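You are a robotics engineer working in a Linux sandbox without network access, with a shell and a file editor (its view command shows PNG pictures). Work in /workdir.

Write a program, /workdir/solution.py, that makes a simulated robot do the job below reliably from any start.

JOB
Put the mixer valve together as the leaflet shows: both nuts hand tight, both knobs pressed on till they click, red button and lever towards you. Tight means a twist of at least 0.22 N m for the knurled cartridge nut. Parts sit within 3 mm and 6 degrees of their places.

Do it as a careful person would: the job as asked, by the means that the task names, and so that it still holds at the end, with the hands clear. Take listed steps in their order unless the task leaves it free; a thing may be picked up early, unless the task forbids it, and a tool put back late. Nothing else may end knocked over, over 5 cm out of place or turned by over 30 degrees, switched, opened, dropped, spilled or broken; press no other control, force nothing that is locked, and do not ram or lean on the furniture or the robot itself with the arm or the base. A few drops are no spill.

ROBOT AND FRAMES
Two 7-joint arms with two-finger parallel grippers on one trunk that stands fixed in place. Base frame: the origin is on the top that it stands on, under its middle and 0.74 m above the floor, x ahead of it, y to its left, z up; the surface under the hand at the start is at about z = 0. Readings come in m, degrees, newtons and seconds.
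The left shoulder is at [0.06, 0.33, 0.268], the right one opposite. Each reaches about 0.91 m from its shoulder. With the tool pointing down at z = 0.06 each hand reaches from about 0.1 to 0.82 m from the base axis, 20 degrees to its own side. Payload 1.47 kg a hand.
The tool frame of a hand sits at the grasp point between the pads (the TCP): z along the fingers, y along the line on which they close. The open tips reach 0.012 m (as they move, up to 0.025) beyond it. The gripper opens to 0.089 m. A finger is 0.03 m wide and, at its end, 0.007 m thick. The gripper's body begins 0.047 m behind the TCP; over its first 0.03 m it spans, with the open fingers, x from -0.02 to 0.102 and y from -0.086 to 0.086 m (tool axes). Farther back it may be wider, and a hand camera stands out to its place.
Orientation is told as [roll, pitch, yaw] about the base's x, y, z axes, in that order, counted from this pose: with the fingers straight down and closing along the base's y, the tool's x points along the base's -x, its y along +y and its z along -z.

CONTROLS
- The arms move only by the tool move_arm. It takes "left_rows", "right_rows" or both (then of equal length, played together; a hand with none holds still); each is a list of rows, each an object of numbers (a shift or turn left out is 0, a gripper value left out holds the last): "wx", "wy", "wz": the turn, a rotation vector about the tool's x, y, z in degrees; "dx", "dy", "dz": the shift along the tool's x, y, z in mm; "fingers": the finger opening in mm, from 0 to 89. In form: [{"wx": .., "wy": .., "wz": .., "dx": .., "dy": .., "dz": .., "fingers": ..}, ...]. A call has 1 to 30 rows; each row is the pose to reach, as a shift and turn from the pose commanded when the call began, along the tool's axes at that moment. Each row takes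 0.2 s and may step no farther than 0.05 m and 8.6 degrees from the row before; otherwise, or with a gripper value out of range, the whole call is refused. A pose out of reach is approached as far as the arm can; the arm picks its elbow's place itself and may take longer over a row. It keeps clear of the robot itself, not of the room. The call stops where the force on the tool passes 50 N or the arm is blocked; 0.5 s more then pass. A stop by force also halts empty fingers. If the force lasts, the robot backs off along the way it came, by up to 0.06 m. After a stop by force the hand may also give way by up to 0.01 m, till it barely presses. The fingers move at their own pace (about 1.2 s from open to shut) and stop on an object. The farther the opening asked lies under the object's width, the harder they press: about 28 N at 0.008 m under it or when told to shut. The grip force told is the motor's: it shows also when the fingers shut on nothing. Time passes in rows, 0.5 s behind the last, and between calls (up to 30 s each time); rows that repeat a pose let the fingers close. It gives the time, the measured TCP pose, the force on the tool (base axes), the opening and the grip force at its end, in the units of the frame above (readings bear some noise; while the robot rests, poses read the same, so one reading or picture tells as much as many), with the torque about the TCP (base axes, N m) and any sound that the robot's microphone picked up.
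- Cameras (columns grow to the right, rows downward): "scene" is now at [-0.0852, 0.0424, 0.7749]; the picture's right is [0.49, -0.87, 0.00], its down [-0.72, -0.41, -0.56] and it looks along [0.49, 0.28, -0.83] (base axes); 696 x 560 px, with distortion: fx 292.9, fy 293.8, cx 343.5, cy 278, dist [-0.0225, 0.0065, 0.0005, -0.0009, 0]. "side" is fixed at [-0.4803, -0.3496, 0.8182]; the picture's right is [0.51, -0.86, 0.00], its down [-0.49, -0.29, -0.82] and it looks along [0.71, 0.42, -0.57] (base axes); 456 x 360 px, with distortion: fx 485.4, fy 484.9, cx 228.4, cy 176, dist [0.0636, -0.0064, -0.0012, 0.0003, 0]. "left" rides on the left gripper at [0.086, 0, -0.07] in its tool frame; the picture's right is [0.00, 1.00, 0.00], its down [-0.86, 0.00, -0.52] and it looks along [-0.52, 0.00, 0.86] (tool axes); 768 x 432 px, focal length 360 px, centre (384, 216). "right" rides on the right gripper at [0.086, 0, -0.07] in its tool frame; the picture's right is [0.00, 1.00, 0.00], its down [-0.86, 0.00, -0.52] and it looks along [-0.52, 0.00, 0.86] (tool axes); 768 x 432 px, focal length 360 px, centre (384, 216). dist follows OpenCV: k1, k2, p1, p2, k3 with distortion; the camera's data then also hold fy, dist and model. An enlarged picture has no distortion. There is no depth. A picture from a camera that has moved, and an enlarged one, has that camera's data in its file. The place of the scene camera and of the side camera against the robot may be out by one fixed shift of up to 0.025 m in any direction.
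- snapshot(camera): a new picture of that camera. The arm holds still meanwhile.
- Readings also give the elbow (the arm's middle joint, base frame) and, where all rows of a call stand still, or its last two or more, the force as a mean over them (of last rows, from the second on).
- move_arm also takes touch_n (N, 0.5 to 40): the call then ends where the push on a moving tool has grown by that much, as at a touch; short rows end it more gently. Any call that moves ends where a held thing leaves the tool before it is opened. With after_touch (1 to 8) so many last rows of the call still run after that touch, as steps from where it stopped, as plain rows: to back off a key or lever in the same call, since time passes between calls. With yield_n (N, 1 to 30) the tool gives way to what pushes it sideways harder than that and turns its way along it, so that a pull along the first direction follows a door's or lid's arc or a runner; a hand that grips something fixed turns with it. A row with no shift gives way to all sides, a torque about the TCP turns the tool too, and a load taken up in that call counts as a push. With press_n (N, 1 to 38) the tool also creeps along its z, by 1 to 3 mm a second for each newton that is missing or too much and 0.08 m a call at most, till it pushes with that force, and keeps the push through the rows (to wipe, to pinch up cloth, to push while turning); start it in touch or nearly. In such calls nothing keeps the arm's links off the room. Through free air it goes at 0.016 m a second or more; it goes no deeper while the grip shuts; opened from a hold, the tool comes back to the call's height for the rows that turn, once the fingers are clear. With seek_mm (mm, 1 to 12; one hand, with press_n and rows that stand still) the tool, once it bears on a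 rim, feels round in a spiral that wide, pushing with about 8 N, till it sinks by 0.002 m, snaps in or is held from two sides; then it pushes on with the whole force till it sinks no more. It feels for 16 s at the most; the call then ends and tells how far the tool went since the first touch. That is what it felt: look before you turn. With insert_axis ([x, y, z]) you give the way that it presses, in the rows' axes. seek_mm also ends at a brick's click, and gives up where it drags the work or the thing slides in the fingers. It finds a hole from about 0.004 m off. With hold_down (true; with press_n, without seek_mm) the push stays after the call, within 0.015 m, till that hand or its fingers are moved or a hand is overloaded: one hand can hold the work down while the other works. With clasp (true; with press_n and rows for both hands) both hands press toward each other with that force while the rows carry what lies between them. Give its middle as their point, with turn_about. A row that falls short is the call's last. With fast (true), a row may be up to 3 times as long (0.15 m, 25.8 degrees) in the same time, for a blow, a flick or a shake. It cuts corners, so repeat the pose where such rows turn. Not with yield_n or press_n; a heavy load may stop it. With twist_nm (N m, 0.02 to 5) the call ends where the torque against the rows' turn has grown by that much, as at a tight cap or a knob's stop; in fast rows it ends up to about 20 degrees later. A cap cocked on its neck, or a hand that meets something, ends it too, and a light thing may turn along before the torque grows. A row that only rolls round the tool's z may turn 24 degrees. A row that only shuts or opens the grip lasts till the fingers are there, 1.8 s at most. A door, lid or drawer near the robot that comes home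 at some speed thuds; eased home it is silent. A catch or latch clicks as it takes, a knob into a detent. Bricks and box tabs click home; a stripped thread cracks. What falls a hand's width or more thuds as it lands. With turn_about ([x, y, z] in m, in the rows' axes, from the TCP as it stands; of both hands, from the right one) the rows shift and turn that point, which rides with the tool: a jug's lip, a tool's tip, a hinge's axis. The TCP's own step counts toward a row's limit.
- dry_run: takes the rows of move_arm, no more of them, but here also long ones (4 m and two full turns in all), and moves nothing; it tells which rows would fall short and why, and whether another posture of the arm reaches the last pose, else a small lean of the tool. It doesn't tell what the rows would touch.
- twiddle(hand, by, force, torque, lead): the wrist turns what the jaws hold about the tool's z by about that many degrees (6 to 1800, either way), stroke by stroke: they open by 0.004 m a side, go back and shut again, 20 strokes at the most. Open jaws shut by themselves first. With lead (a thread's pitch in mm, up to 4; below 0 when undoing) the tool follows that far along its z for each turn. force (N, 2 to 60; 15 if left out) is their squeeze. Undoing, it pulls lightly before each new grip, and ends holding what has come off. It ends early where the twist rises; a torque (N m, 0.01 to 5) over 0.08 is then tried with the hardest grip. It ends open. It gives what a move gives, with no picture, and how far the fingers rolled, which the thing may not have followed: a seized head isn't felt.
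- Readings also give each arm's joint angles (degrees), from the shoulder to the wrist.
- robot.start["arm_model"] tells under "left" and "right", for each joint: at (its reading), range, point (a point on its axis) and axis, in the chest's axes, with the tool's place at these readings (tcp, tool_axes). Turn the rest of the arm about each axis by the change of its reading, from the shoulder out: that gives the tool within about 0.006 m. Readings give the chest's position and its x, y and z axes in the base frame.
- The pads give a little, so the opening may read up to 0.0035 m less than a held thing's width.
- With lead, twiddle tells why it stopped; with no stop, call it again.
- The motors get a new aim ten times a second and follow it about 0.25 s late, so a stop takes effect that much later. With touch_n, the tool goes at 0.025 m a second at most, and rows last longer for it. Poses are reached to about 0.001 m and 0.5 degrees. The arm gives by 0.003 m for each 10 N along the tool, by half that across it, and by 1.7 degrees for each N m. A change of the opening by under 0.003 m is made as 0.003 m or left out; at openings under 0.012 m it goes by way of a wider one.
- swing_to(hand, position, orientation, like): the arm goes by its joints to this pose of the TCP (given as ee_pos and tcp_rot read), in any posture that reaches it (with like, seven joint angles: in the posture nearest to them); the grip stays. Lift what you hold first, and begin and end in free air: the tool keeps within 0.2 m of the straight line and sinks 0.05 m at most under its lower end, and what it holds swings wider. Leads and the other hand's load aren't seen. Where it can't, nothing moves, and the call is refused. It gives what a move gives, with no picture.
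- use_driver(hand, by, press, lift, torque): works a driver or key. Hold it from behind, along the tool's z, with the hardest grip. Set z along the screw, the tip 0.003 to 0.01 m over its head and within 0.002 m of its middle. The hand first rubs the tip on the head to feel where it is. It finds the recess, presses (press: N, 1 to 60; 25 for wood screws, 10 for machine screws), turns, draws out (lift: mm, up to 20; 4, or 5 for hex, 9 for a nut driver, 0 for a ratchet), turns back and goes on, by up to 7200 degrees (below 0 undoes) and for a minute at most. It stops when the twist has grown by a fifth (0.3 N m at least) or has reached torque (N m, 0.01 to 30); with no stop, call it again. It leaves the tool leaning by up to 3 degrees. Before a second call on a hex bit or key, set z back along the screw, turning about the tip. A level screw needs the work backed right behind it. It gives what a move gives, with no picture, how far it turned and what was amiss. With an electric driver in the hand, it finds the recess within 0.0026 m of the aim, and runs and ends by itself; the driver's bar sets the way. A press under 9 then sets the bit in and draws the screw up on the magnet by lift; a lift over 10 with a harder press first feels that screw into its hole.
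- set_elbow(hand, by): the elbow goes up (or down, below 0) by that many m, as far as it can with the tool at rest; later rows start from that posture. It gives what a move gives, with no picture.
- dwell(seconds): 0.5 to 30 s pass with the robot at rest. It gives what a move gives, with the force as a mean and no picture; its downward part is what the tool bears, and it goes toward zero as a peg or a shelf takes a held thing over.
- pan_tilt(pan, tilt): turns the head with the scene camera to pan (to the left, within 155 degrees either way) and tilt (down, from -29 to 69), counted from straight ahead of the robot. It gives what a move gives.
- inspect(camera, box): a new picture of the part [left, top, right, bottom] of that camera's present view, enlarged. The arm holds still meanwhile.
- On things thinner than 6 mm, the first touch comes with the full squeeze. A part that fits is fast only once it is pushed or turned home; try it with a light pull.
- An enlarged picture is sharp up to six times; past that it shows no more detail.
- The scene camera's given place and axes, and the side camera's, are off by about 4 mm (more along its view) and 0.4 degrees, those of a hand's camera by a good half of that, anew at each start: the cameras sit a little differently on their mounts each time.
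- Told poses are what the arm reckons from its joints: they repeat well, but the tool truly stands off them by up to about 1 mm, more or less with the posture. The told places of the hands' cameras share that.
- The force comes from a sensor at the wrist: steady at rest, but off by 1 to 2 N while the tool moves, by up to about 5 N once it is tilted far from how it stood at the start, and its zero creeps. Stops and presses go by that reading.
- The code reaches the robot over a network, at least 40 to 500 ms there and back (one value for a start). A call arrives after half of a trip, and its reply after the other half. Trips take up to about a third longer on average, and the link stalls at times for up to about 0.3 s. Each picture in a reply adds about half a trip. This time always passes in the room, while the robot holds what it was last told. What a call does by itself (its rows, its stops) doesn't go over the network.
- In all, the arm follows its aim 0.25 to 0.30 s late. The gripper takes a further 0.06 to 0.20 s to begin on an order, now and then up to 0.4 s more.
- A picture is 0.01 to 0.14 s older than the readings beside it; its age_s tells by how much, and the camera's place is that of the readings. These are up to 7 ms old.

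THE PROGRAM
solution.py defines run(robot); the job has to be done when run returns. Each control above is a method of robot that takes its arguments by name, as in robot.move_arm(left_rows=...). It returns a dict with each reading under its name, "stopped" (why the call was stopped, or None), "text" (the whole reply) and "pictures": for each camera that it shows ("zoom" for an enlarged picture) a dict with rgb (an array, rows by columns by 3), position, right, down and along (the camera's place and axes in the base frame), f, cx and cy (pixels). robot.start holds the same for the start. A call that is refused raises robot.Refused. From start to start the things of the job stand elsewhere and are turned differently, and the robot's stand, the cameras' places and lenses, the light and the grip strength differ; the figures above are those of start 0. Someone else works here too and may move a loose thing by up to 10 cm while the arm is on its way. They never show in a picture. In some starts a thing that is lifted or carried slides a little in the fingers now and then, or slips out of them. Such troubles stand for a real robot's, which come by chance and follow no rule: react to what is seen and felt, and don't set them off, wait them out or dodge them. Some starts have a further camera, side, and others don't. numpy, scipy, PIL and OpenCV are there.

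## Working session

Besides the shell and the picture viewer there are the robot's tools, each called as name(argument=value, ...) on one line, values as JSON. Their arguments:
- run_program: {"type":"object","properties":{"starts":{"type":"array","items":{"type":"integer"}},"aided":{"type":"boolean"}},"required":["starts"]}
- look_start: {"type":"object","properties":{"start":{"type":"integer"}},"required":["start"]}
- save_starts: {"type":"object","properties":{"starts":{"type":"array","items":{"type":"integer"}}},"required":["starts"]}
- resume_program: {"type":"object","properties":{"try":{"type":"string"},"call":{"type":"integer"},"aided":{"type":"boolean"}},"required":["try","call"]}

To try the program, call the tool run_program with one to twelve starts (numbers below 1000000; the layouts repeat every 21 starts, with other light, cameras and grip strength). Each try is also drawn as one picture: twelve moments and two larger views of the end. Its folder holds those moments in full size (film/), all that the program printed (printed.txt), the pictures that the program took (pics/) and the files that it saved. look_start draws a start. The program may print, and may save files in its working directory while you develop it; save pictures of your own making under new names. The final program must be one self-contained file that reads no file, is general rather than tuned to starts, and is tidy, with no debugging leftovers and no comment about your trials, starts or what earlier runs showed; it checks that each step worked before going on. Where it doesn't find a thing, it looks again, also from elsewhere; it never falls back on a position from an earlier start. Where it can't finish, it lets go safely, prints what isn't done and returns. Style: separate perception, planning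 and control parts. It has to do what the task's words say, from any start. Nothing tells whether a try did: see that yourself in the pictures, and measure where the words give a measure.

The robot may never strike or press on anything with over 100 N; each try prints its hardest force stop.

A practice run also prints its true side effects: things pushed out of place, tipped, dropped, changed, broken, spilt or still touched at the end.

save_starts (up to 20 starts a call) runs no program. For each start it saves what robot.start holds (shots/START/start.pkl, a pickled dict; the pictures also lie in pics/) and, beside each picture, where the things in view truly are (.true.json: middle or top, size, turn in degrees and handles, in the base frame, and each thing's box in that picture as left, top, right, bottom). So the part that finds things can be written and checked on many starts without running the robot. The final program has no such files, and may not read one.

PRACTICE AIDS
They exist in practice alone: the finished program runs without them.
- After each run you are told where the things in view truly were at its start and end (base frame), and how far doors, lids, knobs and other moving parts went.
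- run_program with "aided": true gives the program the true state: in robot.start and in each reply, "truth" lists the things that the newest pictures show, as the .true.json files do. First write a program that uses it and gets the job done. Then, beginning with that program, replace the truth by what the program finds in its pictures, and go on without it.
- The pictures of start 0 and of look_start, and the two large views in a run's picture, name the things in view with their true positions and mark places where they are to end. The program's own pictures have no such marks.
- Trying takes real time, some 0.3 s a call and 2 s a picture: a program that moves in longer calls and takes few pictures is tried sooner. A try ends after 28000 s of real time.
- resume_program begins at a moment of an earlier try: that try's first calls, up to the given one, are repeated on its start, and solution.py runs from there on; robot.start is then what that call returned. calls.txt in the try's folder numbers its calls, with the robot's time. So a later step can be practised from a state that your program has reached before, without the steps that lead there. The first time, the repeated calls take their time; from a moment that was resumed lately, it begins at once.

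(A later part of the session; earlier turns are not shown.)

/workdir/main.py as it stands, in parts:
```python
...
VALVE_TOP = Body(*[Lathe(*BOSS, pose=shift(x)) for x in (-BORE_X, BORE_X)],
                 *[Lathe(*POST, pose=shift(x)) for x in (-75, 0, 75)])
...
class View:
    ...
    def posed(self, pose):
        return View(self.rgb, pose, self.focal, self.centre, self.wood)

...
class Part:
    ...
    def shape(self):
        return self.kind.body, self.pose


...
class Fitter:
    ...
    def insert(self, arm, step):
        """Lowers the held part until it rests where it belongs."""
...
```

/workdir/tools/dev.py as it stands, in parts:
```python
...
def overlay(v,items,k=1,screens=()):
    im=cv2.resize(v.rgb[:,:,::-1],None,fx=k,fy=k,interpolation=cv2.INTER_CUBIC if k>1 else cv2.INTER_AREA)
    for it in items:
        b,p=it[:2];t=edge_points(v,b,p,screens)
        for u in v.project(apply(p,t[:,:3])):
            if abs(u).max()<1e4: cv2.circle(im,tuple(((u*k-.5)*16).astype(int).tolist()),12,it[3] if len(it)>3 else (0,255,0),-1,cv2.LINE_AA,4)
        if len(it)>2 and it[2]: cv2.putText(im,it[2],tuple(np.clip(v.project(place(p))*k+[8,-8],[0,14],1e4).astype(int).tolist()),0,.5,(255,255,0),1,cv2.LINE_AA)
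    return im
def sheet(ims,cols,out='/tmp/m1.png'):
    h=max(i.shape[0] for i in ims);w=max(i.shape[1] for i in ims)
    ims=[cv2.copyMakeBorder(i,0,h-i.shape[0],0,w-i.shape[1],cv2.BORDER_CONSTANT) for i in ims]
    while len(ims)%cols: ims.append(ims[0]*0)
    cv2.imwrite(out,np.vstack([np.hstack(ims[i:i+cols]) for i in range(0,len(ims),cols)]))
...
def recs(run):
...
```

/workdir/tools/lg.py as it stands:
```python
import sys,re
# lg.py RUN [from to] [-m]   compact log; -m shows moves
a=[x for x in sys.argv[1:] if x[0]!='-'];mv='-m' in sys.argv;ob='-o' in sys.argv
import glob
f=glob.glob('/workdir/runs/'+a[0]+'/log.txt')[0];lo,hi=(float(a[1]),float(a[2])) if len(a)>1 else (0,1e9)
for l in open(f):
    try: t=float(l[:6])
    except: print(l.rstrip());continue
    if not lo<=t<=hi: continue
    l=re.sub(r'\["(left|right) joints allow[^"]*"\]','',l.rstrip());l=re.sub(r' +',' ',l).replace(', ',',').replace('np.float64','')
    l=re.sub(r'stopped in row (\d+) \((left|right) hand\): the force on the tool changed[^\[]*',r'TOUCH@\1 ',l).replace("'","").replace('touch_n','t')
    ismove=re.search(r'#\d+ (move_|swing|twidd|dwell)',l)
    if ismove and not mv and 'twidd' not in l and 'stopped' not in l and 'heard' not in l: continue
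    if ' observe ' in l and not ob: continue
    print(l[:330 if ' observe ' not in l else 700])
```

run_program(starts=[1,2,3,4,5,6,7,8,9,10,11,12])

```text
start 1: the program ran to its end; ended at 578 s after 278 calls; force stops 0; side effects: none; picture: runs/015_start1/film.png
truly, at the start (base frame, m): white thermostatic cartridge middle [0.469, -0.523, 0.031], turned 147.0 degrees; chrome sleeve middle [0.166, -0.073, 0.023], turned -110.0 degrees; blue flow cartridge middle [0.034, -0.072, 0.031], turned -73.0 degrees; chrome sleeve middle [0.656, -0.38, 0.023], turned 143.0 degrees; red stop ring middle [0.321, 0.199, 0.005], turned -31.0 degrees; chrome face plate middle [0.205, -0.367, 0.005], turned -151.0 degrees; knurled cartridge nut middle [0.337, -0.039, 0.008], turned 8.0 degrees; temperature knob middle [0.092, -0.152, 0.015], turned 144.0 degrees; knurled cartridge nut middle [0.361, -0.348, 0.008], turned -97.0 degrees; lever knob middle [0.531, -0.339, 0.015], turned -75.0 degrees; leaflet middle [0.523, 0.001, 0.133], turned -49.0 degrees
truly, at the end (base frame, m): white thermostatic cartridge middle [0.324, -0.14, 0.079], turned -153.0 degrees; chrome sleeve middle [0.324, -0.139, 0.071], turned -125.0 degrees; blue flow cartridge middle [0.384, -0.199, 0.079], turned -42.0 degrees; chrome sleeve middle [0.384, -0.2, 0.071], turned 173.0 degrees; red stop ring middle [0.324, -0.14, 0.086], turned -106.0 degrees; chrome face plate middle [0.205, -0.367, 0.005], turned -151.0 degrees; knurled cartridge nut middle [0.324, -0.14, 0.074], turned -55.0 degrees; temperature knob middle [0.092, -0.152, 0.015], turned 144.0 degrees; knurled cartridge nut middle [0.383, -0.199, 0.074], turned -99.0 degrees; lever knob middle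 [0.531, -0.339, 0.015], turned -75.0 degrees
451 fit Setback("the face plate can't be reached")
488 fit Setback("the face plate can't be reached")
543 fit Setback("the face plate can't be reached")
575 travel Setback("the right arm can't go that way: it found no way there; nothing moved")
576 travel Setback("the right arm can't go that way: it found no way there; nothing moved")
577 travel Setback("the right arm can't go that way: it found no way there; nothing moved")
577 carry_out GiveUp(Setback("the right arm can't go that way: it found no way there; nothing moved"))
Stopped: the right arm can't go that way: it found no way there; nothing moved. Not done: face plate, temperature knob, lever knob.
t 577.4 real 1155 cpu 47

start 2: the program ran to its end; ended at 474 s after 209 calls; force stops 0; side effects: none; picture: runs/015_start2/film.png
truly, at the start (base frame, m): white thermostatic cartridge middle [0.443, 0.079, 0.031], turned -45.0 degrees; chrome sleeve middle [0.365, 0.336, 0.023], turned 27.0 degrees; blue flow cartridge middle [0.575, 0.209, 0.031], turned -122.0 degrees; chrome sleeve middle [0.217, 0.02, 0.023], turned -15.0 degrees; red stop ring middle [0.138, 0.1, 0.005], turned 35.0 degrees; chrome face plate middle [0.224, 0.328, 0.005], turned -57.0 degrees; knurled cartridge nut middle [0.603, 0.275, 0.008], turned -178.0 degrees; temperature knob middle [0.527, 0.321, 0.015], turned -107.0 degrees; knurled cartridge nut middle [0.408, 0.268, 0.008], turned 157.0 degrees; lever knob middle [0.256, 0.126, 0.015], turned 82.0 degrees; leaflet middle [0.561, -0.05, 0.133], turned -143.0 degrees
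truly, at the end (base frame, m): white thermostatic cartridge middle [0.426, 0.171, 0.079], turned -27.0 degrees; chrome sleeve middle [0.407, 0.309, 0.021], turned 65.0 degrees; blue flow cartridge middle [0.366, 0.112, 0.079], turned -135.0 degrees; chrome sleeve middle [0.426, 0.171, 0.071], turned -15.0 degrees; red stop ring middle [0.426, 0.171, 0.086], turned 5.0 degrees; chrome face plate middle [0.224, 0.328, 0.005], turned -57.0 degrees; knurled cartridge nut middle [0.426, 0.171, 0.074], turned -178.0 degrees; temperature knob middle [0.527, 0.321, 0.015], turned -107.0 degrees; knurled cartridge nut middle [0.366, 0.112, 0.074], turned 47.0 degrees; lever knob middle [0.256, 0.126, 0.015], turned 82.0 degrees
382 fit Slipped(array([365.1, 335.1, 123.7]))
474 fit GiveUp("I can't find the sleeve")
Stopped: I can't find the sleeve. Not done: sleeve on the cold side, face plate, temperature knob, lever knob.
t 474.2 real 959 cpu 38

start 3: the program ran to its end; ended at 566 s after 209 calls; force stops 0; side effects: none; picture: runs/015_start3/film.png
truly, at the start (base frame, m): white thermostatic cartridge middle [0.268, -0.041, 0.031], turned -121.0 degrees; chrome sleeve middle [0.651, 0.284, 0.023], turned -125.0 degrees; blue flow cartridge middle [0.534, 0.505, 0.031], turned -17.0 degrees; chrome sleeve middle [0.254, -0.126, 0.023], turned -19.0 degrees; red stop ring middle [0.36, 0.458, 0.005], turned 32.0 degrees; chrome face plate middle [0.155, 0.221, 0.005], turned 70.0 degrees; knurled cartridge nut middle [0.535, 0.305, 0.008], turned 80.0 degrees; temperature knob middle [0.34, 0.214, 0.015], turned -10.0 degrees; knurled cartridge nut middle [0.256, 0.34, 0.008], turned 95.0 degrees; lever knob middle [0.081, 0.08, 0.015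], turned 163.0 degrees; leaflet middle [0.528, 0.022, 0.133], turned -133.0 degrees
truly, at the end (base frame, m): white thermostatic cartridge middle [0.426, 0.171, 0.079], turned -106.0 degrees; chrome sleeve middle [0.425, 0.172, 0.071], turned 177.0 degrees; blue flow cartridge middle [0.366, 0.111, 0.079], turned -77.0 degrees; chrome sleeve middle [0.366, 0.112, 0.071], turned 8.0 degrees; red stop ring middle [0.425, 0.171, 0.086], turned 78.0 degrees; chrome face plate middle [0.396, 0.142, 0.073], turned -135.0 degrees; knurled cartridge nut middle [0.366, 0.112, 0.074], turned 62.0 degrees; temperature knob middle [0.424, 0.173, 0.11], turned -132.0 degrees; knurled cartridge nut middle [0.426, 0.171, 0.074], turned 63.0 degrees; lever knob middle [0.081, 0.08, 0.015], turned 163.0 degrees; leaflet middle [0.528, 0.022, 0.133], turned -133.0 degrees
565 fit GiveUp("the temperature knob isn't home")
Stopped: the temperature knob isn't home. Not done: temperature knob, lever knob.
t 565.2 real 1143 cpu 24

start 4: the program ran to its end; ended at 89 s after 70 calls; force stops 0; side effects: none; picture: runs/015_start4/film.png
truly, at the start (base frame, m): white thermostatic cartridge middle [0.213, -0.148, 0.031], turned -20.0 degrees; chrome sleeve middle [0.602, 0.237, 0.023], turned 133.0 degrees; blue flow cartridge middle [0.393, 0.026, 0.031], turned -41.0 degrees; chrome sleeve middle [0.158, 0.054, 0.023], turned 27.0 degrees; red stop ring middle [0.618, 0.345, 0.005], turned 157.0 degrees; chrome face plate middle [0.234, 0.232, 0.011], turned -91.0 degrees; knurled cartridge nut middle [0.376, 0.293, 0.008], turned -115.0 degrees; temperature knob middle [0.431, 0.36, 0.015], turned 148.0 degrees; knurled cartridge nut middle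 [0.149, -0.137, 0.008], turned 56.0 degrees; lever knob middle [0.105, 0.145, 0.015], turned 164.0 degrees; leaflet middle [0.564, -0.05, 0.133], turned -126.0 degrees
truly, at the end (base frame, m): white thermostatic cartridge middle [0.39, 0.135, 0.079], turned 24.0 degrees; chrome sleeve middle [0.602, 0.237, 0.023], turned 133.0 degrees; blue flow cartridge middle [0.331, 0.076, 0.079], turned -26.0 degrees; chrome sleeve middle [0.158, 0.054, 0.023], turned 27.0 degrees; red stop ring middle [0.618, 0.345, 0.005], turned 157.0 degrees; chrome face plate middle [0.234, 0.232, 0.011], turned -91.0 degrees; knurled cartridge nut middle [0.376, 0.293, 0.008], turned -115.0 degrees; temperature knob middle [0.431, 0.36, 0.015], turned 148.0 degrees; knurled cartridge nut middle [0.149, -0.137, 0.008], turned 56.0 degrees; lever knob middle [0.105, 0.145, 0.015], turned 164.0 degrees; leaflet middle [0.564, -0.05, 0.133], turned -126.0 degrees
89 fit GiveUp("the blue cartridge isn't home")
Stopped: the blue cartridge isn't home. Not done: blue cartridge into the cold bore, nut on the hot side, nut on the cold side, stop ring on the white cartridge, sleeve on the hot side, sleeve on the cold side, face plate, temperature knob, lever knob.
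t 88.7 real 176 cpu 10

start 5: the program ran to its end; ended at 217 s after 88 calls; force stops 0; side effects: none; picture: runs/015_start5/film.png
truly, at the start (base frame, m): white thermostatic cartridge middle [0.231, 0.161, 0.031], turned -136.0 degrees; chrome sleeve middle [0.407, 0.139, 0.023], turned -8.0 degrees; blue flow cartridge middle [0.099, 0.065, 0.031], turned 156.0 degrees; chrome sleeve middle [0.079, -0.224, 0.023], turned -83.0 degrees; red stop ring middle [0.473, 0.18, 0.005], turned 64.0 degrees; chrome face plate middle [0.24, 0.29, 0.005], turned -41.0 degrees; knurled cartridge nut middle [0.389, 0.24, 0.008], turned -122.0 degrees; temperature knob middle [0.342, 0.349, 0.015], turned -93.0 degrees; knurled cartridge nut middle [0.298, 0.006, 0.008], turned 91.0 degrees; lever knob middle [0.233, -0.071, 0.015], turned -144.0 degrees; leaflet middle [0.46, -0.068, 0.133], turned -133.0 degrees
truly, at the end (base frame, m): white thermostatic cartridge middle [0.285, 0.1, 0.079], turned -136.0 degrees; chrome sleeve middle [0.407, 0.139, 0.023], turned -8.0 degrees; blue flow cartridge middle [0.225, 0.041, 0.079], turned 141.0 degrees; chrome sleeve middle [0.079, -0.224, 0.023], turned -83.0 degrees; red stop ring middle [0.473, 0.18, 0.005], turned 64.0 degrees; chrome face plate middle [0.24, 0.29, 0.005], turned -41.0 degrees; knurled cartridge nut middle [0.284, 0.1, 0.074], turned -141.0 degrees; temperature knob middle [0.342, 0.349, 0.015], turned -93.0 degrees; knurled cartridge nut middle [0.298, 0.006, 0.008], turned 91.0 degrees; lever knob middle [0.233, -0.071, 0.015], turned -144.0 degrees; leaflet middle [0.46, -0.068, 0.133], turned -133.0 degrees
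216 fit Setback("the cartridge nut can't be reached")
216 fit Setback("the cartridge nut can't be reached")
216 fit Setback("the cartridge nut can't be reached")
216 fit Setback("the cartridge nut can't be reached")
216 fit Setback("the cartridge nut can't be reached")
216 fit Setback("the cartridge nut can't be reached")
216 carry_out GiveUp(Setback("the cartridge nut can't be reached"))
Stopped: the cartridge nut can't be reached. Not done: nut on the cold side, stop ring on the white cartridge, sleeve on the hot side, sleeve on the cold side, face plate, temperature knob, lever knob.
t 216.3 real 445 cpu 30

start 6: the program ran to its end; ended at 29 s after 31 calls; force stops 0; side effects: none; picture: runs/015_start6/film.png
truly, at the start (base frame, m): white thermostatic cartridge middle [0.249, -0.009, 0.031], turned 112.0 degrees; chrome sleeve middle [0.449, 0.299, 0.023], turned 78.0 degrees; blue flow cartridge middle [0.391, 0.273, 0.031], turned 130.0 degrees; chrome sleeve middle [0.096, -0.019, 0.023], turned -18.0 degrees; red stop ring middle [0.541, 0.359, 0.005], turned 110.0 degrees; chrome face plate middle [0.243, 0.314, 0.005], turned 50.0 degrees; knurled cartridge nut middle [0.545, 0.275, 0.008], turned 44.0 degrees; temperature knob middle [0.392, 0.418, 0.015], turned -147.0 degrees; knurled cartridge nut middle [0.269, -0.155, 0.008], turned -110.0 degrees; lever knob middle [0.204, 0.164, 0.015], turned 47.0 degrees; leaflet middle [0.583, 0.025, 0.133], turned -122.0 degrees
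truly, at the end (base frame, m): white thermostatic cartridge middle [0.249, -0.009, 0.031], turned 112.0 degrees; chrome sleeve middle [0.449, 0.299, 0.023], turned 78.0 degrees; blue flow cartridge middle [0.391, 0.273, 0.031], turned 130.0 degrees; chrome sleeve middle [0.096, -0.019, 0.023], turned -18.0 degrees; red stop ring middle [0.541, 0.359, 0.005], turned 110.0 degrees; chrome face plate middle [0.243, 0.314, 0.005], turned 50.0 degrees; knurled cartridge nut middle [0.545, 0.275, 0.008], turned 44.0 degrees; temperature knob middle [0.392, 0.418, 0.015], turned -147.0 degrees; knurled cartridge nut middle [0.269, -0.155, 0.008], turned -110.0 degrees; lever knob middle [0.204, 0.164, 0.015], turned 47.0 degrees; leaflet middle [0.583, 0.025, 0.133], turned -122.0 degrees
13 calibrate Setback("the pictures of the valve don't agree")
21 calibrate Setback("the pictures of the valve don't agree")
29 calibrate Setback("the pictures of the valve don't agree")
Stopped: the pictures of the valve don't agree. Not done: white cartridge into the hot bore, blue cartridge into the cold bore, nut on the hot side, nut on the cold side, stop ring on the white cartridge, sleeve on the hot side, sleeve on the cold side, face plate, temperature knob, lever knob.
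t 28.6 real 63 cpu 4

start 7: the program ran to its end; ended at 124 s after 66 calls; force stops 0; side effects: none; picture: runs/015_start7/film.png
truly, at the start (base frame, m): white thermostatic cartridge middle [0.208, 0.266, 0.031], turned 86.0 degrees; chrome sleeve middle [0.606, 0.299, 0.023], turned 126.0 degrees; blue flow cartridge middle [0.406, 0.475, 0.031], turned 144.0 degrees; chrome sleeve middle [0.123, 0.198, 0.023], turned -7.0 degrees; red stop ring middle [0.403, 0.258, 0.005], turned -97.0 degrees; chrome face plate middle [0.314, 0.393, 0.005], turned -38.0 degrees; knurled cartridge nut middle [0.579, 0.236, 0.008], turned -126.0 degrees; temperature knob middle [0.683, 0.384, 0.015], turned -111.0 degrees; knurled cartridge nut middle [0.125, 0.056, 0.008], turned 168.0 degrees; lever knob middle [0.157, -0.033, 0.015], turned -52.0 degrees; leaflet middle [0.593, 0.02, 0.133], turned -141.0 degrees
truly, at the end (base frame, m): white thermostatic cartridge middle [0.426, 0.171, 0.079], turned 53.0 degrees; chrome sleeve middle [0.606, 0.299, 0.023], turned 126.0 degrees; blue flow cartridge middle [0.406, 0.475, 0.031], turned 144.0 degrees; chrome sleeve middle [0.123, 0.198, 0.023], turned -7.0 degrees; red stop ring middle [0.403, 0.258, 0.005], turned -97.0 degrees; chrome face plate middle [0.314, 0.393, 0.005], turned -38.0 degrees; knurled cartridge nut middle [0.579, 0.236, 0.008], turned -126.0 degrees; temperature knob middle [0.683, 0.384, 0.015], turned -111.0 degrees; knurled cartridge nut middle [0.125, 0.056, 0.008], turned 168.0 degrees; lever knob middle [0.157, -0.033, 0.015], turned -52.0 degrees; leaflet middle [0.593, 0.02, 0.133], turned -141.0 degrees
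123 fit GiveUp("the white cartridge isn't home")
Stopped: the white cartridge isn't home. Not done: white cartridge into the hot bore, blue cartridge into the cold bore, nut on the hot side, nut on the cold side, stop ring on the white cartridge, sleeve on the hot side, sleeve on the cold side, face plate, temperature knob, lever knob.
t 123.3 real 246 cpu 8

start 8: the program ran to its end; ended at 63 s after 51 calls; force stops 0; side effects: none; picture: runs/015_start8/film.png
truly, at the start (base frame, m): white thermostatic cartridge middle [0.153, 0.255, 0.031], turned -141.0 degrees; chrome sleeve middle [0.5, 0.31, 0.023], turned -79.0 degrees; blue flow cartridge middle [0.473, 0.394, 0.031], turned -142.0 degrees; chrome sleeve middle [0.406, 0.043, 0.023], turned 122.0 degrees; red stop ring middle [0.757, 0.272, 0.005], turned 83.0 degrees; chrome face plate middle [0.269, 0.352, 0.005], turned 17.0 degrees; knurled cartridge nut middle [0.663, 0.216, 0.008], turned -133.0 degrees; temperature knob middle [0.595, 0.334, 0.015], turned -133.0 degrees; knurled cartridge nut middle [0.093, -0.064, 0.008], turned -169.0 degrees; lever knob middle [0.199, 0.01, 0.015], turned -44.0 degrees; leaflet middle [0.545, -0.042, 0.133], turned -134.0 degrees
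truly, at the end (base frame, m): white thermostatic cartridge middle [0.153, 0.255, 0.031], turned -141.0 degrees; chrome sleeve middle [0.5, 0.31, 0.023], turned -79.0 degrees; blue flow cartridge middle [0.473, 0.394, 0.031], turned -142.0 degrees; chrome sleeve middle [0.406, 0.043, 0.023], turned 122.0 degrees; red stop ring middle [0.757, 0.272, 0.005], turned 83.0 degrees; chrome face plate middle [0.269, 0.352, 0.005], turned 17.0 degrees; knurled cartridge nut middle [0.663, 0.216, 0.008], turned -133.0 degrees; temperature knob middle [0.595, 0.334, 0.015], turned -133.0 degrees; knurled cartridge nut middle [0.093, -0.064, 0.008], turned -169.0 degrees; lever knob middle [0.199, 0.01, 0.015], turned -44.0 degrees; leaflet middle [0.545, -0.042, 0.133], turned -134.0 degrees
54 travel Setback("the left arm can't go that way: it found no way there; nothing moved")
56 travel Setback("the left arm can't go that way: it found no way there; nothing moved")
57 travel Setback("the left arm can't go that way: it found no way there; nothing moved")
59 travel Setback("the left arm can't go that way: it found no way there; nothing moved")
60 travel Setback("the left arm can't go that way: it found no way there; nothing moved")
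62 travel Setback("the left arm can't go that way: it found no way there; nothing moved")
62 carry_out GiveUp(Setback("the left arm can't go that way: it found no way there; nothing moved"))
Stopped: the left arm can't go that way: it found no way there; nothing moved. Not done: white cartridge into the hot bore, blue cartridge into the cold bore, nut on the hot side, nut on the cold side, stop ring on the white cartridge, sleeve on the hot side, sleeve on the cold side, face plate, temperature knob, lever knob.
t 62.1 real 111 cpu 7

start 9: the program ran to its end; ended at 154 s after 114 calls; force stops 0; side effects: none; picture: runs/015_start9/film.png
truly, at the start (base frame, m): white thermostatic cartridge middle [0.229, 0.128, 0.031], turned -66.0 degrees; chrome sleeve middle [0.586, 0.282, 0.023], turned -100.0 degrees; blue flow cartridge middle [0.701, 0.259, 0.031], turned -32.0 degrees; chrome sleeve middle [0.26, -0.043, 0.023], turned 123.0 degrees; red stop ring middle [0.593, 0.452, 0.005], turned 147.0 degrees; chrome face plate middle [0.312, 0.312, 0.011], turned -157.0 degrees; knurled cartridge nut middle [0.479, 0.378, 0.008], turned 127.0 degrees; temperature knob middle [0.53, 0.155, 0.015], turned -8.0 degrees; knurled cartridge nut middle [0.212, 0.206, 0.008], turned -83.0 degrees; lever knob middle [0.335, -0.216, 0.015], turned 106.0 degrees; leaflet middle [0.565, -0.029, 0.133], turned -136.0 degrees
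truly, at the end (base frame, m): white thermostatic cartridge middle [0.426, 0.171, 0.079], turned -81.0 degrees; chrome sleeve middle [0.586, 0.282, 0.023], turned -100.0 degrees; blue flow cartridge middle [0.366, 0.111, 0.079], turned -47.0 degrees; chrome sleeve middle [0.26, -0.043, 0.023], turned 123.0 degrees; red stop ring middle [0.593, 0.452, 0.005], turned 147.0 degrees; chrome face plate middle [0.312, 0.312, 0.011], turned -157.0 degrees; knurled cartridge nut middle [0.479, 0.378, 0.008], turned 127.0 degrees; temperature knob middle [0.53, 0.155, 0.015], turned -8.0 degrees; knurled cartridge nut middle [0.144, 0.25, 0.008], turned -81.0 degrees; lever knob middle [0.335, -0.216, 0.015], turned 106.0 degrees; leaflet middle [0.565, -0.029, 0.133], turned -136.0 degrees
48 travel Slipped(array([316.4, 160.2, 167.6]))
137 fit Setback('the fingers missed the cartridge nut')
149 travel Setback("the left arm can't go that way: it found no way there; nothing moved")
150 travel Setback("the left arm can't go that way: it found no way there; nothing moved")
151 travel Setback("the left arm can't go that way: it found no way there; nothing moved")
152 travel Setback("the left arm can't go that way: it found no way there; nothing moved")
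153 travel Setback("the left arm can't go that way: it found no way there; nothing moved")
153 carry_out GiveUp(Setback("the left arm can't go that way: it found no way there; nothing moved"))
Stopped: the left arm can't go that way: it found no way there; nothing moved. Not done: nut on the hot side, nut on the cold side, stop ring on the white cartridge, sleeve on the hot side, sleeve on the cold side, face plate, temperature knob, lever knob.
t 153.3 real 282 cpu 16

start 10: the program ran to its end; ended at 205 s after 100 calls; force stops 0; side effects: none; picture: runs/015_start10/film.png
truly, at the start (base frame, m): white thermostatic cartridge middle [0.16, 0.109, 0.031], turned -11.0 degrees; chrome sleeve middle [0.589, 0.275, 0.023], turned 110.0 degrees; blue flow cartridge middle [0.461, 0.328, 0.031], turned 102.0 degrees; chrome sleeve middle [0.222, 0.246, 0.023], turned 51.0 degrees; red stop ring middle [0.643, 0.397, 0.005], turned 119.0 degrees; chrome face plate middle [0.29, 0.33, 0.012], turned -56.0 degrees; knurled cartridge nut middle [0.498, 0.379, 0.008], turned -70.0 degrees; temperature knob middle [0.704, 0.276, 0.015], turned -40.0 degrees; knurled cartridge nut middle [0.225, 0.041, 0.008], turned -95.0 degrees; lever knob middle [0.169, -0.08, 0.015], turned 101.0 degrees; leaflet middle [0.472, -0.089, 0.133], turned -116.0 degrees
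truly, at the end (base frame, m): white thermostatic cartridge middle [0.426, 0.171, 0.079], turned 57.0 degrees; chrome sleeve middle [0.589, 0.275, 0.023], turned 110.0 degrees; blue flow cartridge middle [0.461, 0.328, 0.031], turned 102.0 degrees; chrome sleeve middle [0.222, 0.246, 0.023], turned 51.0 degrees; red stop ring middle [0.643, 0.397, 0.005], turned 119.0 degrees; chrome face plate middle [0.29, 0.33, 0.012], turned -56.0 degrees; knurled cartridge nut middle [0.498, 0.379, 0.008], turned -70.0 degrees; temperature knob middle [0.704, 0.276, 0.015], turned -40.0 degrees; knurled cartridge nut middle [0.225, 0.041, 0.008], turned -95.0 degrees; lever knob middle [0.169, -0.08, 0.015], turned 101.0 degrees; leaflet middle [0.472, -0.089, 0.133], turned -116.0 degrees
158 insert Setback("it doesn't go on")
204 fit GiveUp("the white cartridge isn't home")
Stopped: the white cartridge isn't home. Not done: white cartridge into the hot bore, blue cartridge into the cold bore, nut on the hot side, nut on the cold side, stop ring on the white cartridge, sleeve on the hot side, sleeve on the cold side, face plate, temperature knob, lever knob.
t 204.3 real 386 cpu 11

start 11: the program ran to its end; ended at 677 s after 248 calls; force stops 0; side effects: none; picture: runs/015_start11/film.png
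truly, at the start (base frame, m): white thermostatic cartridge middle [0.189, 0.02, 0.031], turned -81.0 degrees; chrome sleeve middle [0.276, 0.407, 0.023], turned -114.0 degrees; blue flow cartridge middle [0.308, 0.537, 0.031], turned 115.0 degrees; chrome sleeve middle [0.419, -0.165, 0.023], turned -4.0 degrees; red stop ring middle [0.205, 0.345, 0.005], turned 80.0 degrees; chrome face plate middle [0.255, 0.17, 0.017], turned -90.0 degrees; knurled cartridge nut middle [0.385, 0.453, 0.008], turned 77.0 degrees; temperature knob middle [0.156, 0.208, 0.015], turned -80.0 degrees; knurled cartridge nut middle [0.21, -0.104, 0.008], turned -135.0 degrees; lever knob middle [0.421, 0.004, 0.015], turned -1.0 degrees; leaflet middle [0.624, 0.215, 0.133], turned -96.0 degrees
truly, at the end (base frame, m): white thermostatic cartridge middle [0.38, 0.222, 0.079], turned -81.0 degrees; chrome sleeve middle [0.38, 0.222, 0.071], turned 142.0 degrees; blue flow cartridge middle [0.38, 0.138, 0.079], turned 69.0 degrees; chrome sleeve middle [0.379, 0.138, 0.071], turned 30.0 degrees; red stop ring middle [0.38, 0.222, 0.086], turned 65.0 degrees; chrome face plate middle [0.38, 0.179, 0.073], turned -90.0 degrees; knurled cartridge nut middle [0.38, 0.222, 0.074], turned 73.0 degrees; temperature knob middle [0.156, 0.208, 0.015], turned -80.0 degrees; knurled cartridge nut middle [0.38, 0.138, 0.074], turned -169.0 degrees; lever knob middle [0.421, 0.004, 0.015], turned -1.0 degrees
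610 insert Slipped(array([380.9, 180.9, 149.1]))
676 fit GiveUp("I can't find the face plate")
Stopped: I can't find the face plate. Not done: face plate, temperature knob, lever knob.
t 676.0 real 1265 cpu 51

start 12: the program ran to its end; ended at 605 s after 243 calls; force stops 0; side effects: none; picture: runs/015_start12/film.png
truly, at the start (base frame, m): white thermostatic cartridge middle [0.254, 0.044, 0.031], turned -48.0 degrees; chrome sleeve middle [0.667, 0.29, 0.023], turned -113.0 degrees; blue flow cartridge middle [0.578, 0.293, 0.031], turned 7.0 degrees; chrome sleeve middle [0.152, 0.034, 0.023], turned 68.0 degrees; red stop ring middle [0.291, 0.329, 0.005], turned 140.0 degrees; chrome face plate middle [0.24, 0.222, 0.012], turned -45.0 degrees; knurled cartridge nut middle [0.413, 0.317, 0.008], turned 173.0 degrees; temperature knob middle [0.568, 0.388, 0.015], turned -42.0 degrees; knurled cartridge nut middle [0.261, -0.058, 0.008], turned -113.0 degrees; lever knob middle [0.208, 0.128, 0.015], turned 45.0 degrees; leaflet middle [0.55, 0.006, 0.133], turned -130.0 degrees
truly, at the end (base frame, m): white thermostatic cartridge middle [0.426, 0.171, 0.079], turned -49.0 degrees; chrome sleeve middle [0.426, 0.171, 0.071], turned 172.0 degrees; blue flow cartridge middle [0.367, 0.111, 0.079], turned -22.0 degrees; chrome sleeve middle [0.367, 0.111, 0.071], turned 53.0 degrees; red stop ring middle [0.426, 0.171, 0.086], turned 125.0 degrees; chrome face plate middle [0.396, 0.141, 0.073], turned -135.0 degrees; knurled cartridge nut middle [0.366, 0.112, 0.074], turned 84.0 degrees; temperature knob middle [0.424, 0.173, 0.109], turned -134.0 degrees; knurled cartridge nut middle [0.426, 0.171, 0.074], turned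 -22.0 degrees; lever knob middle [0.357, 0.122, 0.109], turned -136.0 degrees
464 fit Setback('the fingers missed the sleeve')
The mixer valve is assembled.
t 605.0 real 1104 cpu 32
```

```bash
cd /workdir; for s in 1 2 3 4 5 6 7 8 9 10 11 12; do echo "--- $s"; python3 tools/lg.py 015_start$s | grep -E "mount error|valve closely" | cut -c1-150; done; for s in 1 2 3 4 5 7 9 10 11 12; do echo "--- $s"; python3 tools/lg.py 015_start$s | grep -E "on seat" | awk '{$1="";$2="";$3="";$4="";print}' | cut -c1-80| tr '\n' ';' | sed 's/cartridge/c/g'; echo; done
```

```text
--- 1
 4.0 #11 valve closely 0.7 [353.6,-171.6,-0.0,0.0,0.0,-45.2] wood [0.2 0.36 5.07]
 10.6 #16 mount error [ 0.84 -0.45 -1.06 -0.04 0.32 -0.24] valve [ 353.69 -169.98 -0. 0. 0. -44.95] [0.74,0.76,0.56]
 16.0 #19 valve closely 0.49 [352.3,-170.8,0.0,0.0,0.0,-44.9] wood [0.22 0.36 5.18]
 22.4 #24 mount error [-1.31 2.22 -2.25 0.28 -0.07 0.22] valve [ 352.95 -169.91 0. 0. 0. -44.99] [0.75,0.7,0.74]
--- 2
 7.0 #12 valve closely 0.45 [392.5,140.1,0.0,-0.0,-0.0,-135.1] wood [0.21 0.36 4.88]
 13.4 #17 mount error [ 0.13 -0.09 -0.22 0.28 0.77 -0.2 ] valve [ 394.95 140.5 0. -0. -0. -134.66] [0.59,0.63,0.49]
 18.8 #20 valve closely 0.69 [397.4,143.6,0.0,-0.0,-0.0,-134.9] wood [0.23 0.39 4.97]
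 26.0 #25 mount error [-3.48 -0.5 -0.32 -0.05 0.19 0.2 ] valve [ 396.03 141.2 0. -0. -0. -135.1 ] [0.76,0.73,0.64]
--- 3
 8.4 #12 valve closely 0.46 [396.3,140.9,0.0,-0.0,-0.0,-135.0] wood [0.23 0.36 4.89]
 15.6 #17 mount error [-0.99 0.51 -2.34 0.07 0.25 -0.52] valve [ 395.71 141. 0. -0. -0. -134.5 ] [0.68,0.72,0.55]
 20.7 #20 valve closely 0.69 [394.9,141.7,0.0,-0.0,-0.0,-135.0] wood [0.2 0.34 5.04]
 27.9 #25 mount error [-0.39 1.58 0.62 0.04 0.08 0.07] valve [ 395.94 141.33 0. -0. -0. -135.12] [0.74,0.68,0.59]
--- 4
 6.3 #12 valve closely 0.41 [360.4,105.0,0.0,-0.0,-0.0,-135.0] wood [0.18 0.32 5.05]
 12.9 #17 mount error [0.23 1.91 1.19 0.51 0.18 0.38] valve [ 360.15 106.13 0. -0. -0. -135.42] [0.53,0.57,0.65]
 17.5 #20 valve closely 0.65 [362.5,104.2,0.0,-0.0,-0.0,-135.3] wood [0.17 0.31 5.11]
 24.1 #25 mount error [ 0.93 -1.57 1.27 0.03 0.15 0.13] valve [ 360.93 105.71 0. -0. -0. -135.5 ] [0.74,0.7,0.59]
--- 5
 9.2 #12 valve closely 0.42 [254.3,68.9,0.0,-0.0,-0.0,-135.1] wood [0.15 0.34 4.86]
 16.3 #17 mount error [-1.84 0.09 -0.71 0.38 0.18 0. ] valve [ 253.96 70.67 0. -0. -0. -135.11] [0.64,0.61,0.64]
 20.9 #20 valve closely 0.5 [255.0,71.1,0.0,-0.0,-0.0,-135.3] wood [0.16 0.33 4.92]
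 28.0 #25 mount error [-0.58 -0.19 -1.14 -0.02 -0.01 0.11] valve [ 254.17 70.53 0. -0. -0. -135.37] [0.76,0.77,0.41]
--- 6
 4.4 #11 valve closely 0.45 [394.9,135.4,0.0,-0.0,-0.0,-134.5] wood [0.13 0.28 4.66]
 12.9 #17 mount error [-0.4 -0.38 -2.24 -0.35 -0.04 -0.05] valve [ 395.11 136.2 0. -0. -0. -134.6 ] [0.62,0.26,0.26]
 14.2 #19 valve closely 0.4 [396.7,147.1,0.0,-0.0,-0.0,-134.8] wood [0.13 0.27 4.78]
 20.7 #24 mount error [-0.66 0.12 -2.27 -0.08 0.3 0.16] valve [ 396.97 147.31 0. -0. -0. -134.74] [0.55,0.11,0.27]
 22.0 #26 valve closely 0.43 [394.9,135.6,0.0,-0.0,-0.0,-134.5] wood [0.12 0.28 4.8 ]
 28.6 #31 mount error [-0.78 0.08 -1.73 -0.23 -0.07 0.37] valve [ 395.61 136.46 0. -0. -0. -135.03] [0.59,0.24,0.22]
--- 7
 8.9 #12 valve closely 0.44 [393.5,140.8,0.0,-0.0,-0.0,-135.3] wood [0.23 0.35 4.77]
 16.5 #17 mount error [ 0.37 1.84 -0.38 0.7 0.28 -0.37] valve [ 395.06 141.32 0. -0. -0. -134.91] [0.67,0.72,0.53]
 21.9 #20 valve closely 0.75 [398.3,144.2,0.0,-0.0,-0.0,-135.0] wood [0.22 0.34 4.92]
 29.3 #25 mount error [-1.32 1.19 0.88 0.48 -0.32 0.19] valve [ 397.37 142.34 0. -0. -0. -135.14] [0.76,0.53,0.41]
--- 8
 10.4 #12 valve closely 0.48 [395.7,141.5,0.0,-0.0,-0.0,-135.0] wood [0.15 0.35 5.05]
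 18.6 #17 mount error [-0.23 0.65 -0.14 0.11 0.13 -0. ] valve [ 395.91 141.21 0. -0. -0. -134.93] [0.66,0.7,0.59]
 24.3 #20 valve closely 0.65 [396.0,140.3,0.0,-0.0,-0.0,-135.1] wood [0.24 0.4 5.12]
 32.4 #25 mount error [-0.97 0.26 0.22 0.11 0.58 -0.32] valve [ 395.96 141.11 0. -0. -0. -134.77] [0.75,0.7,0.6]
--- 9
 6.8 #12 valve closely 0.45 [395.3,140.9,0.0,-0.0,-0.0,-134.9] wood [0.23 0.37 4.88]
 13.3 #17 mount error [ 0.02 0.32 -5.4 0.17 -0.16 -0.03] valve [ 394.97 141.7 0. -0. -0. -135.12] [0.81,0.73,0.49]
 18.0 #20 valve closely 0.62 [392.8,141.3,0.0,-0.0,-0.0,-135.1] wood [0.19 0.33 4.89]
 24.6 #25 mount error [ 0.94 2.28 1.69 -0.11 0.06 0.09] valve [ 395.9 141.46 0. -0. -0. -135.16] [0.77,0.73,0.61]
--- 10
 9.8 #12 valve closely 0.44 [395.0,139.6,0.0,-0.0,-0.0,-135.3] wood [0.2 0.35 4.87]
 17.6 #17 mount error [ 0.01 -1.31 1.56 0.29 -0.06 0.51] valve [ 396.07 141.75 0. -0. -0. -135.52] [0.56,0.7,0.66]
 23.7 #20 valve closely 0.69 [399.8,143.9,-0.0,-0.0,-0.0,-135.5] wood [0.21 0.38 4.84]
 32.3 #25 mount error [-1.43 1.32 -4.6 0.21 -0.08 0.26] valve [ 397.97 142.05 -0. -0. -0. -135.26] [0.8,0.52,0.43]
--- 11
 10.4 #12 valve closely 0.42 [380.1,182.1,0.0,-0.0,-0.0,-90.3] wood [0.18 0.36 5.12]
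 18.6 #17 mount error [ 0.82 1.74 -3.63 0.04 0.1 -0.05] valve [379.77 179.77 0. -0. -0. -90.07] [0.67,0.72,0.6]
 24.3 #20 valve closely 0.75 [381.9,179.9,0.0,0.0,0.0,-90.0] wood [0.19 0.38 5.05]
 32.5 #25 mount error [-0.6 1.52 -4.48 0.58 0.33 -0.48] valve [379.97 179.92 0. 0. 0. -89.48] [0.66,0.77,0.74]
--- 12
 9.7 #12 valve closely 0.43 [397.3,141.5,0.0,-0.0,-0.0,-134.9] wood [0.21 0.34 5.02]
 17.3 #17 mount error [-2.25 0.75 0.89 0.13 0.46 -0.41] valve [ 396.1 141.5 0. -0. -0. -134.18] [0.63,0.67,0.62]
 22.6 #20 valve closely 0.64 [395.6,137.9,0.0,-0.0,-0.0,-135.1] wood [0.2 0.33 5.1 ]
 30.2 #25 mount error [0.86 0.57 0.42 0.05 0.57 0.12] valve [ 396.55 140.96 0. -0. -0. -135.14] [0.74,0.69,0.61]
--- 1
    white c 0.78 [-0.04 -0.13 0.33 -0.01 0.26 -0. ];    blue c 0.75 [ 0.51 -0.53 0.06 -0.33 -0.03 0. ];    c nut 0.75 [-0.72 0.09 -0.86 0.47 0.3 -0. ];    c nut 0.82 [-0.35 0.16 -0.6 -0.27 0.33 0. ];    stop ring 0.97 [-0.02 0.29 0.36 0.08 0.03 0. ];    sleeve 0.95 [-1.03 0.38 0.21 0.1 0.18 -0. ];    sleeve 0.9 [ 0.76 0.82 0.16 -0.23 -0.08 0. ];
--- 2
    white c 0.8 [-0.07 -0.22 -1.15 0.19 -0.08 -0. ];    blue c 0.72 [-0.9 0.61 0.28 0.48 -0.07 -0. ];    c nut 0.88 [-1.35 1.09 1.32 -0.11 -0.73 -0. ];    c nut 0.82 [-0.88 0.63 1.38 -0.39 0.06 -0. ];    stop ring 0.98 [ 0.03 0.22 0.02 0.02 -0.01 0. ];    sleeve 0.94 [ 0.1 -0.53 -0.07 -0.26 -0.36 0. ];
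--- 3
    white c 0.79 [-0.16 -0.23 0.25 -0.09 -0.06 -0. ];    blue c 0.74 [ 0.25 -0.91 0.74 -0.1 0.07 0. ];    c nut 0.74 [ 0.46 -0.07 -0.56 -0.11 -0.63 0. ];    c nut 0.86 [-0.03 -0.52 -0.06 0.03 0.48 0. ];    stop ring 0.96 [-0.2 1. 0.57 0.11 -0.03 0. ];    sleeve 0.98 [ 0.55 1.04 0.57 0.09 -0.07 0. ];    sleeve 0.92 [-0.32 0.56 0.56 -0.13 0.01 0. ];    face plate 0.82 [-0.64 0.02 -0.64 0.05 0.54 0.27];    temperature knob 0.72 [-1.41 0.18 1.17 0.12 0.28 1.39];
--- 4
    white c 0.77 [-0.26 0.17 1.44 0.04 0.11 -0. ];    blue c 0.77 [ 0.1 -0.07 -2.23 0.67 0.11 -0. ];
--- 5
    white c 0.81 [-0.08 -0.48 -0.58 -0.04 -0.04 -0. ];    blue c 0.71 [-0.12 0.77 0.62 0.33 -0.17 -0. ];    c nut 0.79 [-0.26 0.13 -0.32 0.09 -0.17 -0. ];
--- 7
    white c 0.74 [ 1.19 1.28 4.37 -0.64 -0.47 -0. ];
--- 9
    white c 0.79 [ 0.53 0.11 -0.47 0.29 -0.2 0. ];    blue c 0.79 [-0.48 0.16 -1.77 0.41 -0. -0. ];
--- 10
    white c 0.84 [ 3. 0.43 1.49 0.3 -0.45 -0. ];
--- 11
    white c 0.83 [ 0.31 0.23 -0.88 0.12 -0.46 0. ];    blue c 0.73 [ 0.44 -0.04 1.36 0.09 0.25 -0. ];    c nut 0.8 [-0.34 -0.06 -0.36 -0.32 0.6 -0. ];    c nut 0.72 [-0.05 -0.13 -0.32 -0.13 0.19 -0. ];    stop ring 0.95 [-0.81 0.53 0.52 0.02 -0.01 -0. ];    sleeve 0.97 [ 0.69 0.11 -0.02 -0.26 -0.27 -0. ];    sleeve 0.92 [ 1.14 -0.4 0.06 -0.29 -0.21 -0. ];
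--- 12
    white c 0.79 [ 0.45 0.52 -0.65 0.11 -0.03 -0. ];    blue c 0.77 [-0.02 -0.84 0.33 -0.1 0.09 0. ];    c nut 0.88 [ 0.14 1.01 -0.85 -0.81 0.08 0. ];    c nut 0.89 [ 0.65 -0.77 -0.38 -0.95 -0.2 -0. ];    stop ring 0.94 [-0.06 -0.46 0.43 0.38 0.04 0. ];    sleeve 0.95 [ 0.33 0.3 0.02 -0.24 -0.09 -0. ];    sleeve 0.95 [-0.58 0.8 0.37 0.19 -0.33 -0. ];    face plate 0.83 [ 0.63 0.9 -0.52 0.53 -0.45 -0.09];    temperature knob 0.83 [ 0.18 0.66 0.16 -0.56 -0.21 0.38];    lever knob 0.88 [ 0.12 0.25 -0.39 -0.64 -0.39 0.33];
```

```bash
cd /workdir; cat > /tmp/a5.py <<'E'
import sys;sys.path.insert(0,'/workdir/tools')
from dev import *
ims=[]
for run,k in (('015_start6',0),('015_start7',3),('015_start10',3)):
    rec=[r for r in recs(run) if r['tag']=='cal']
    for r in rec[k:k+3]:
        v=r['view'].posed(r['camera']@r['error'])
        print(v.rgb.shape,v.focal)
        ims.append(overlay(v,[(VALVE_TOP,r['valve'])],600/v.rgb.shape[1]))
sheet(ims,3)
E
python3 /tmp/a5.py
```

```text
(432, 768, 3) 393.8
(432, 768, 3) 1009.1
(432, 768, 3) 427.3
(432, 768, 3) 673.3
(432, 768, 3) 445.3
(432, 768, 3) 1135.3
(432, 768, 3) 666.3
(432, 768, 3) 443.1
(432, 768, 3) 1152.1
```

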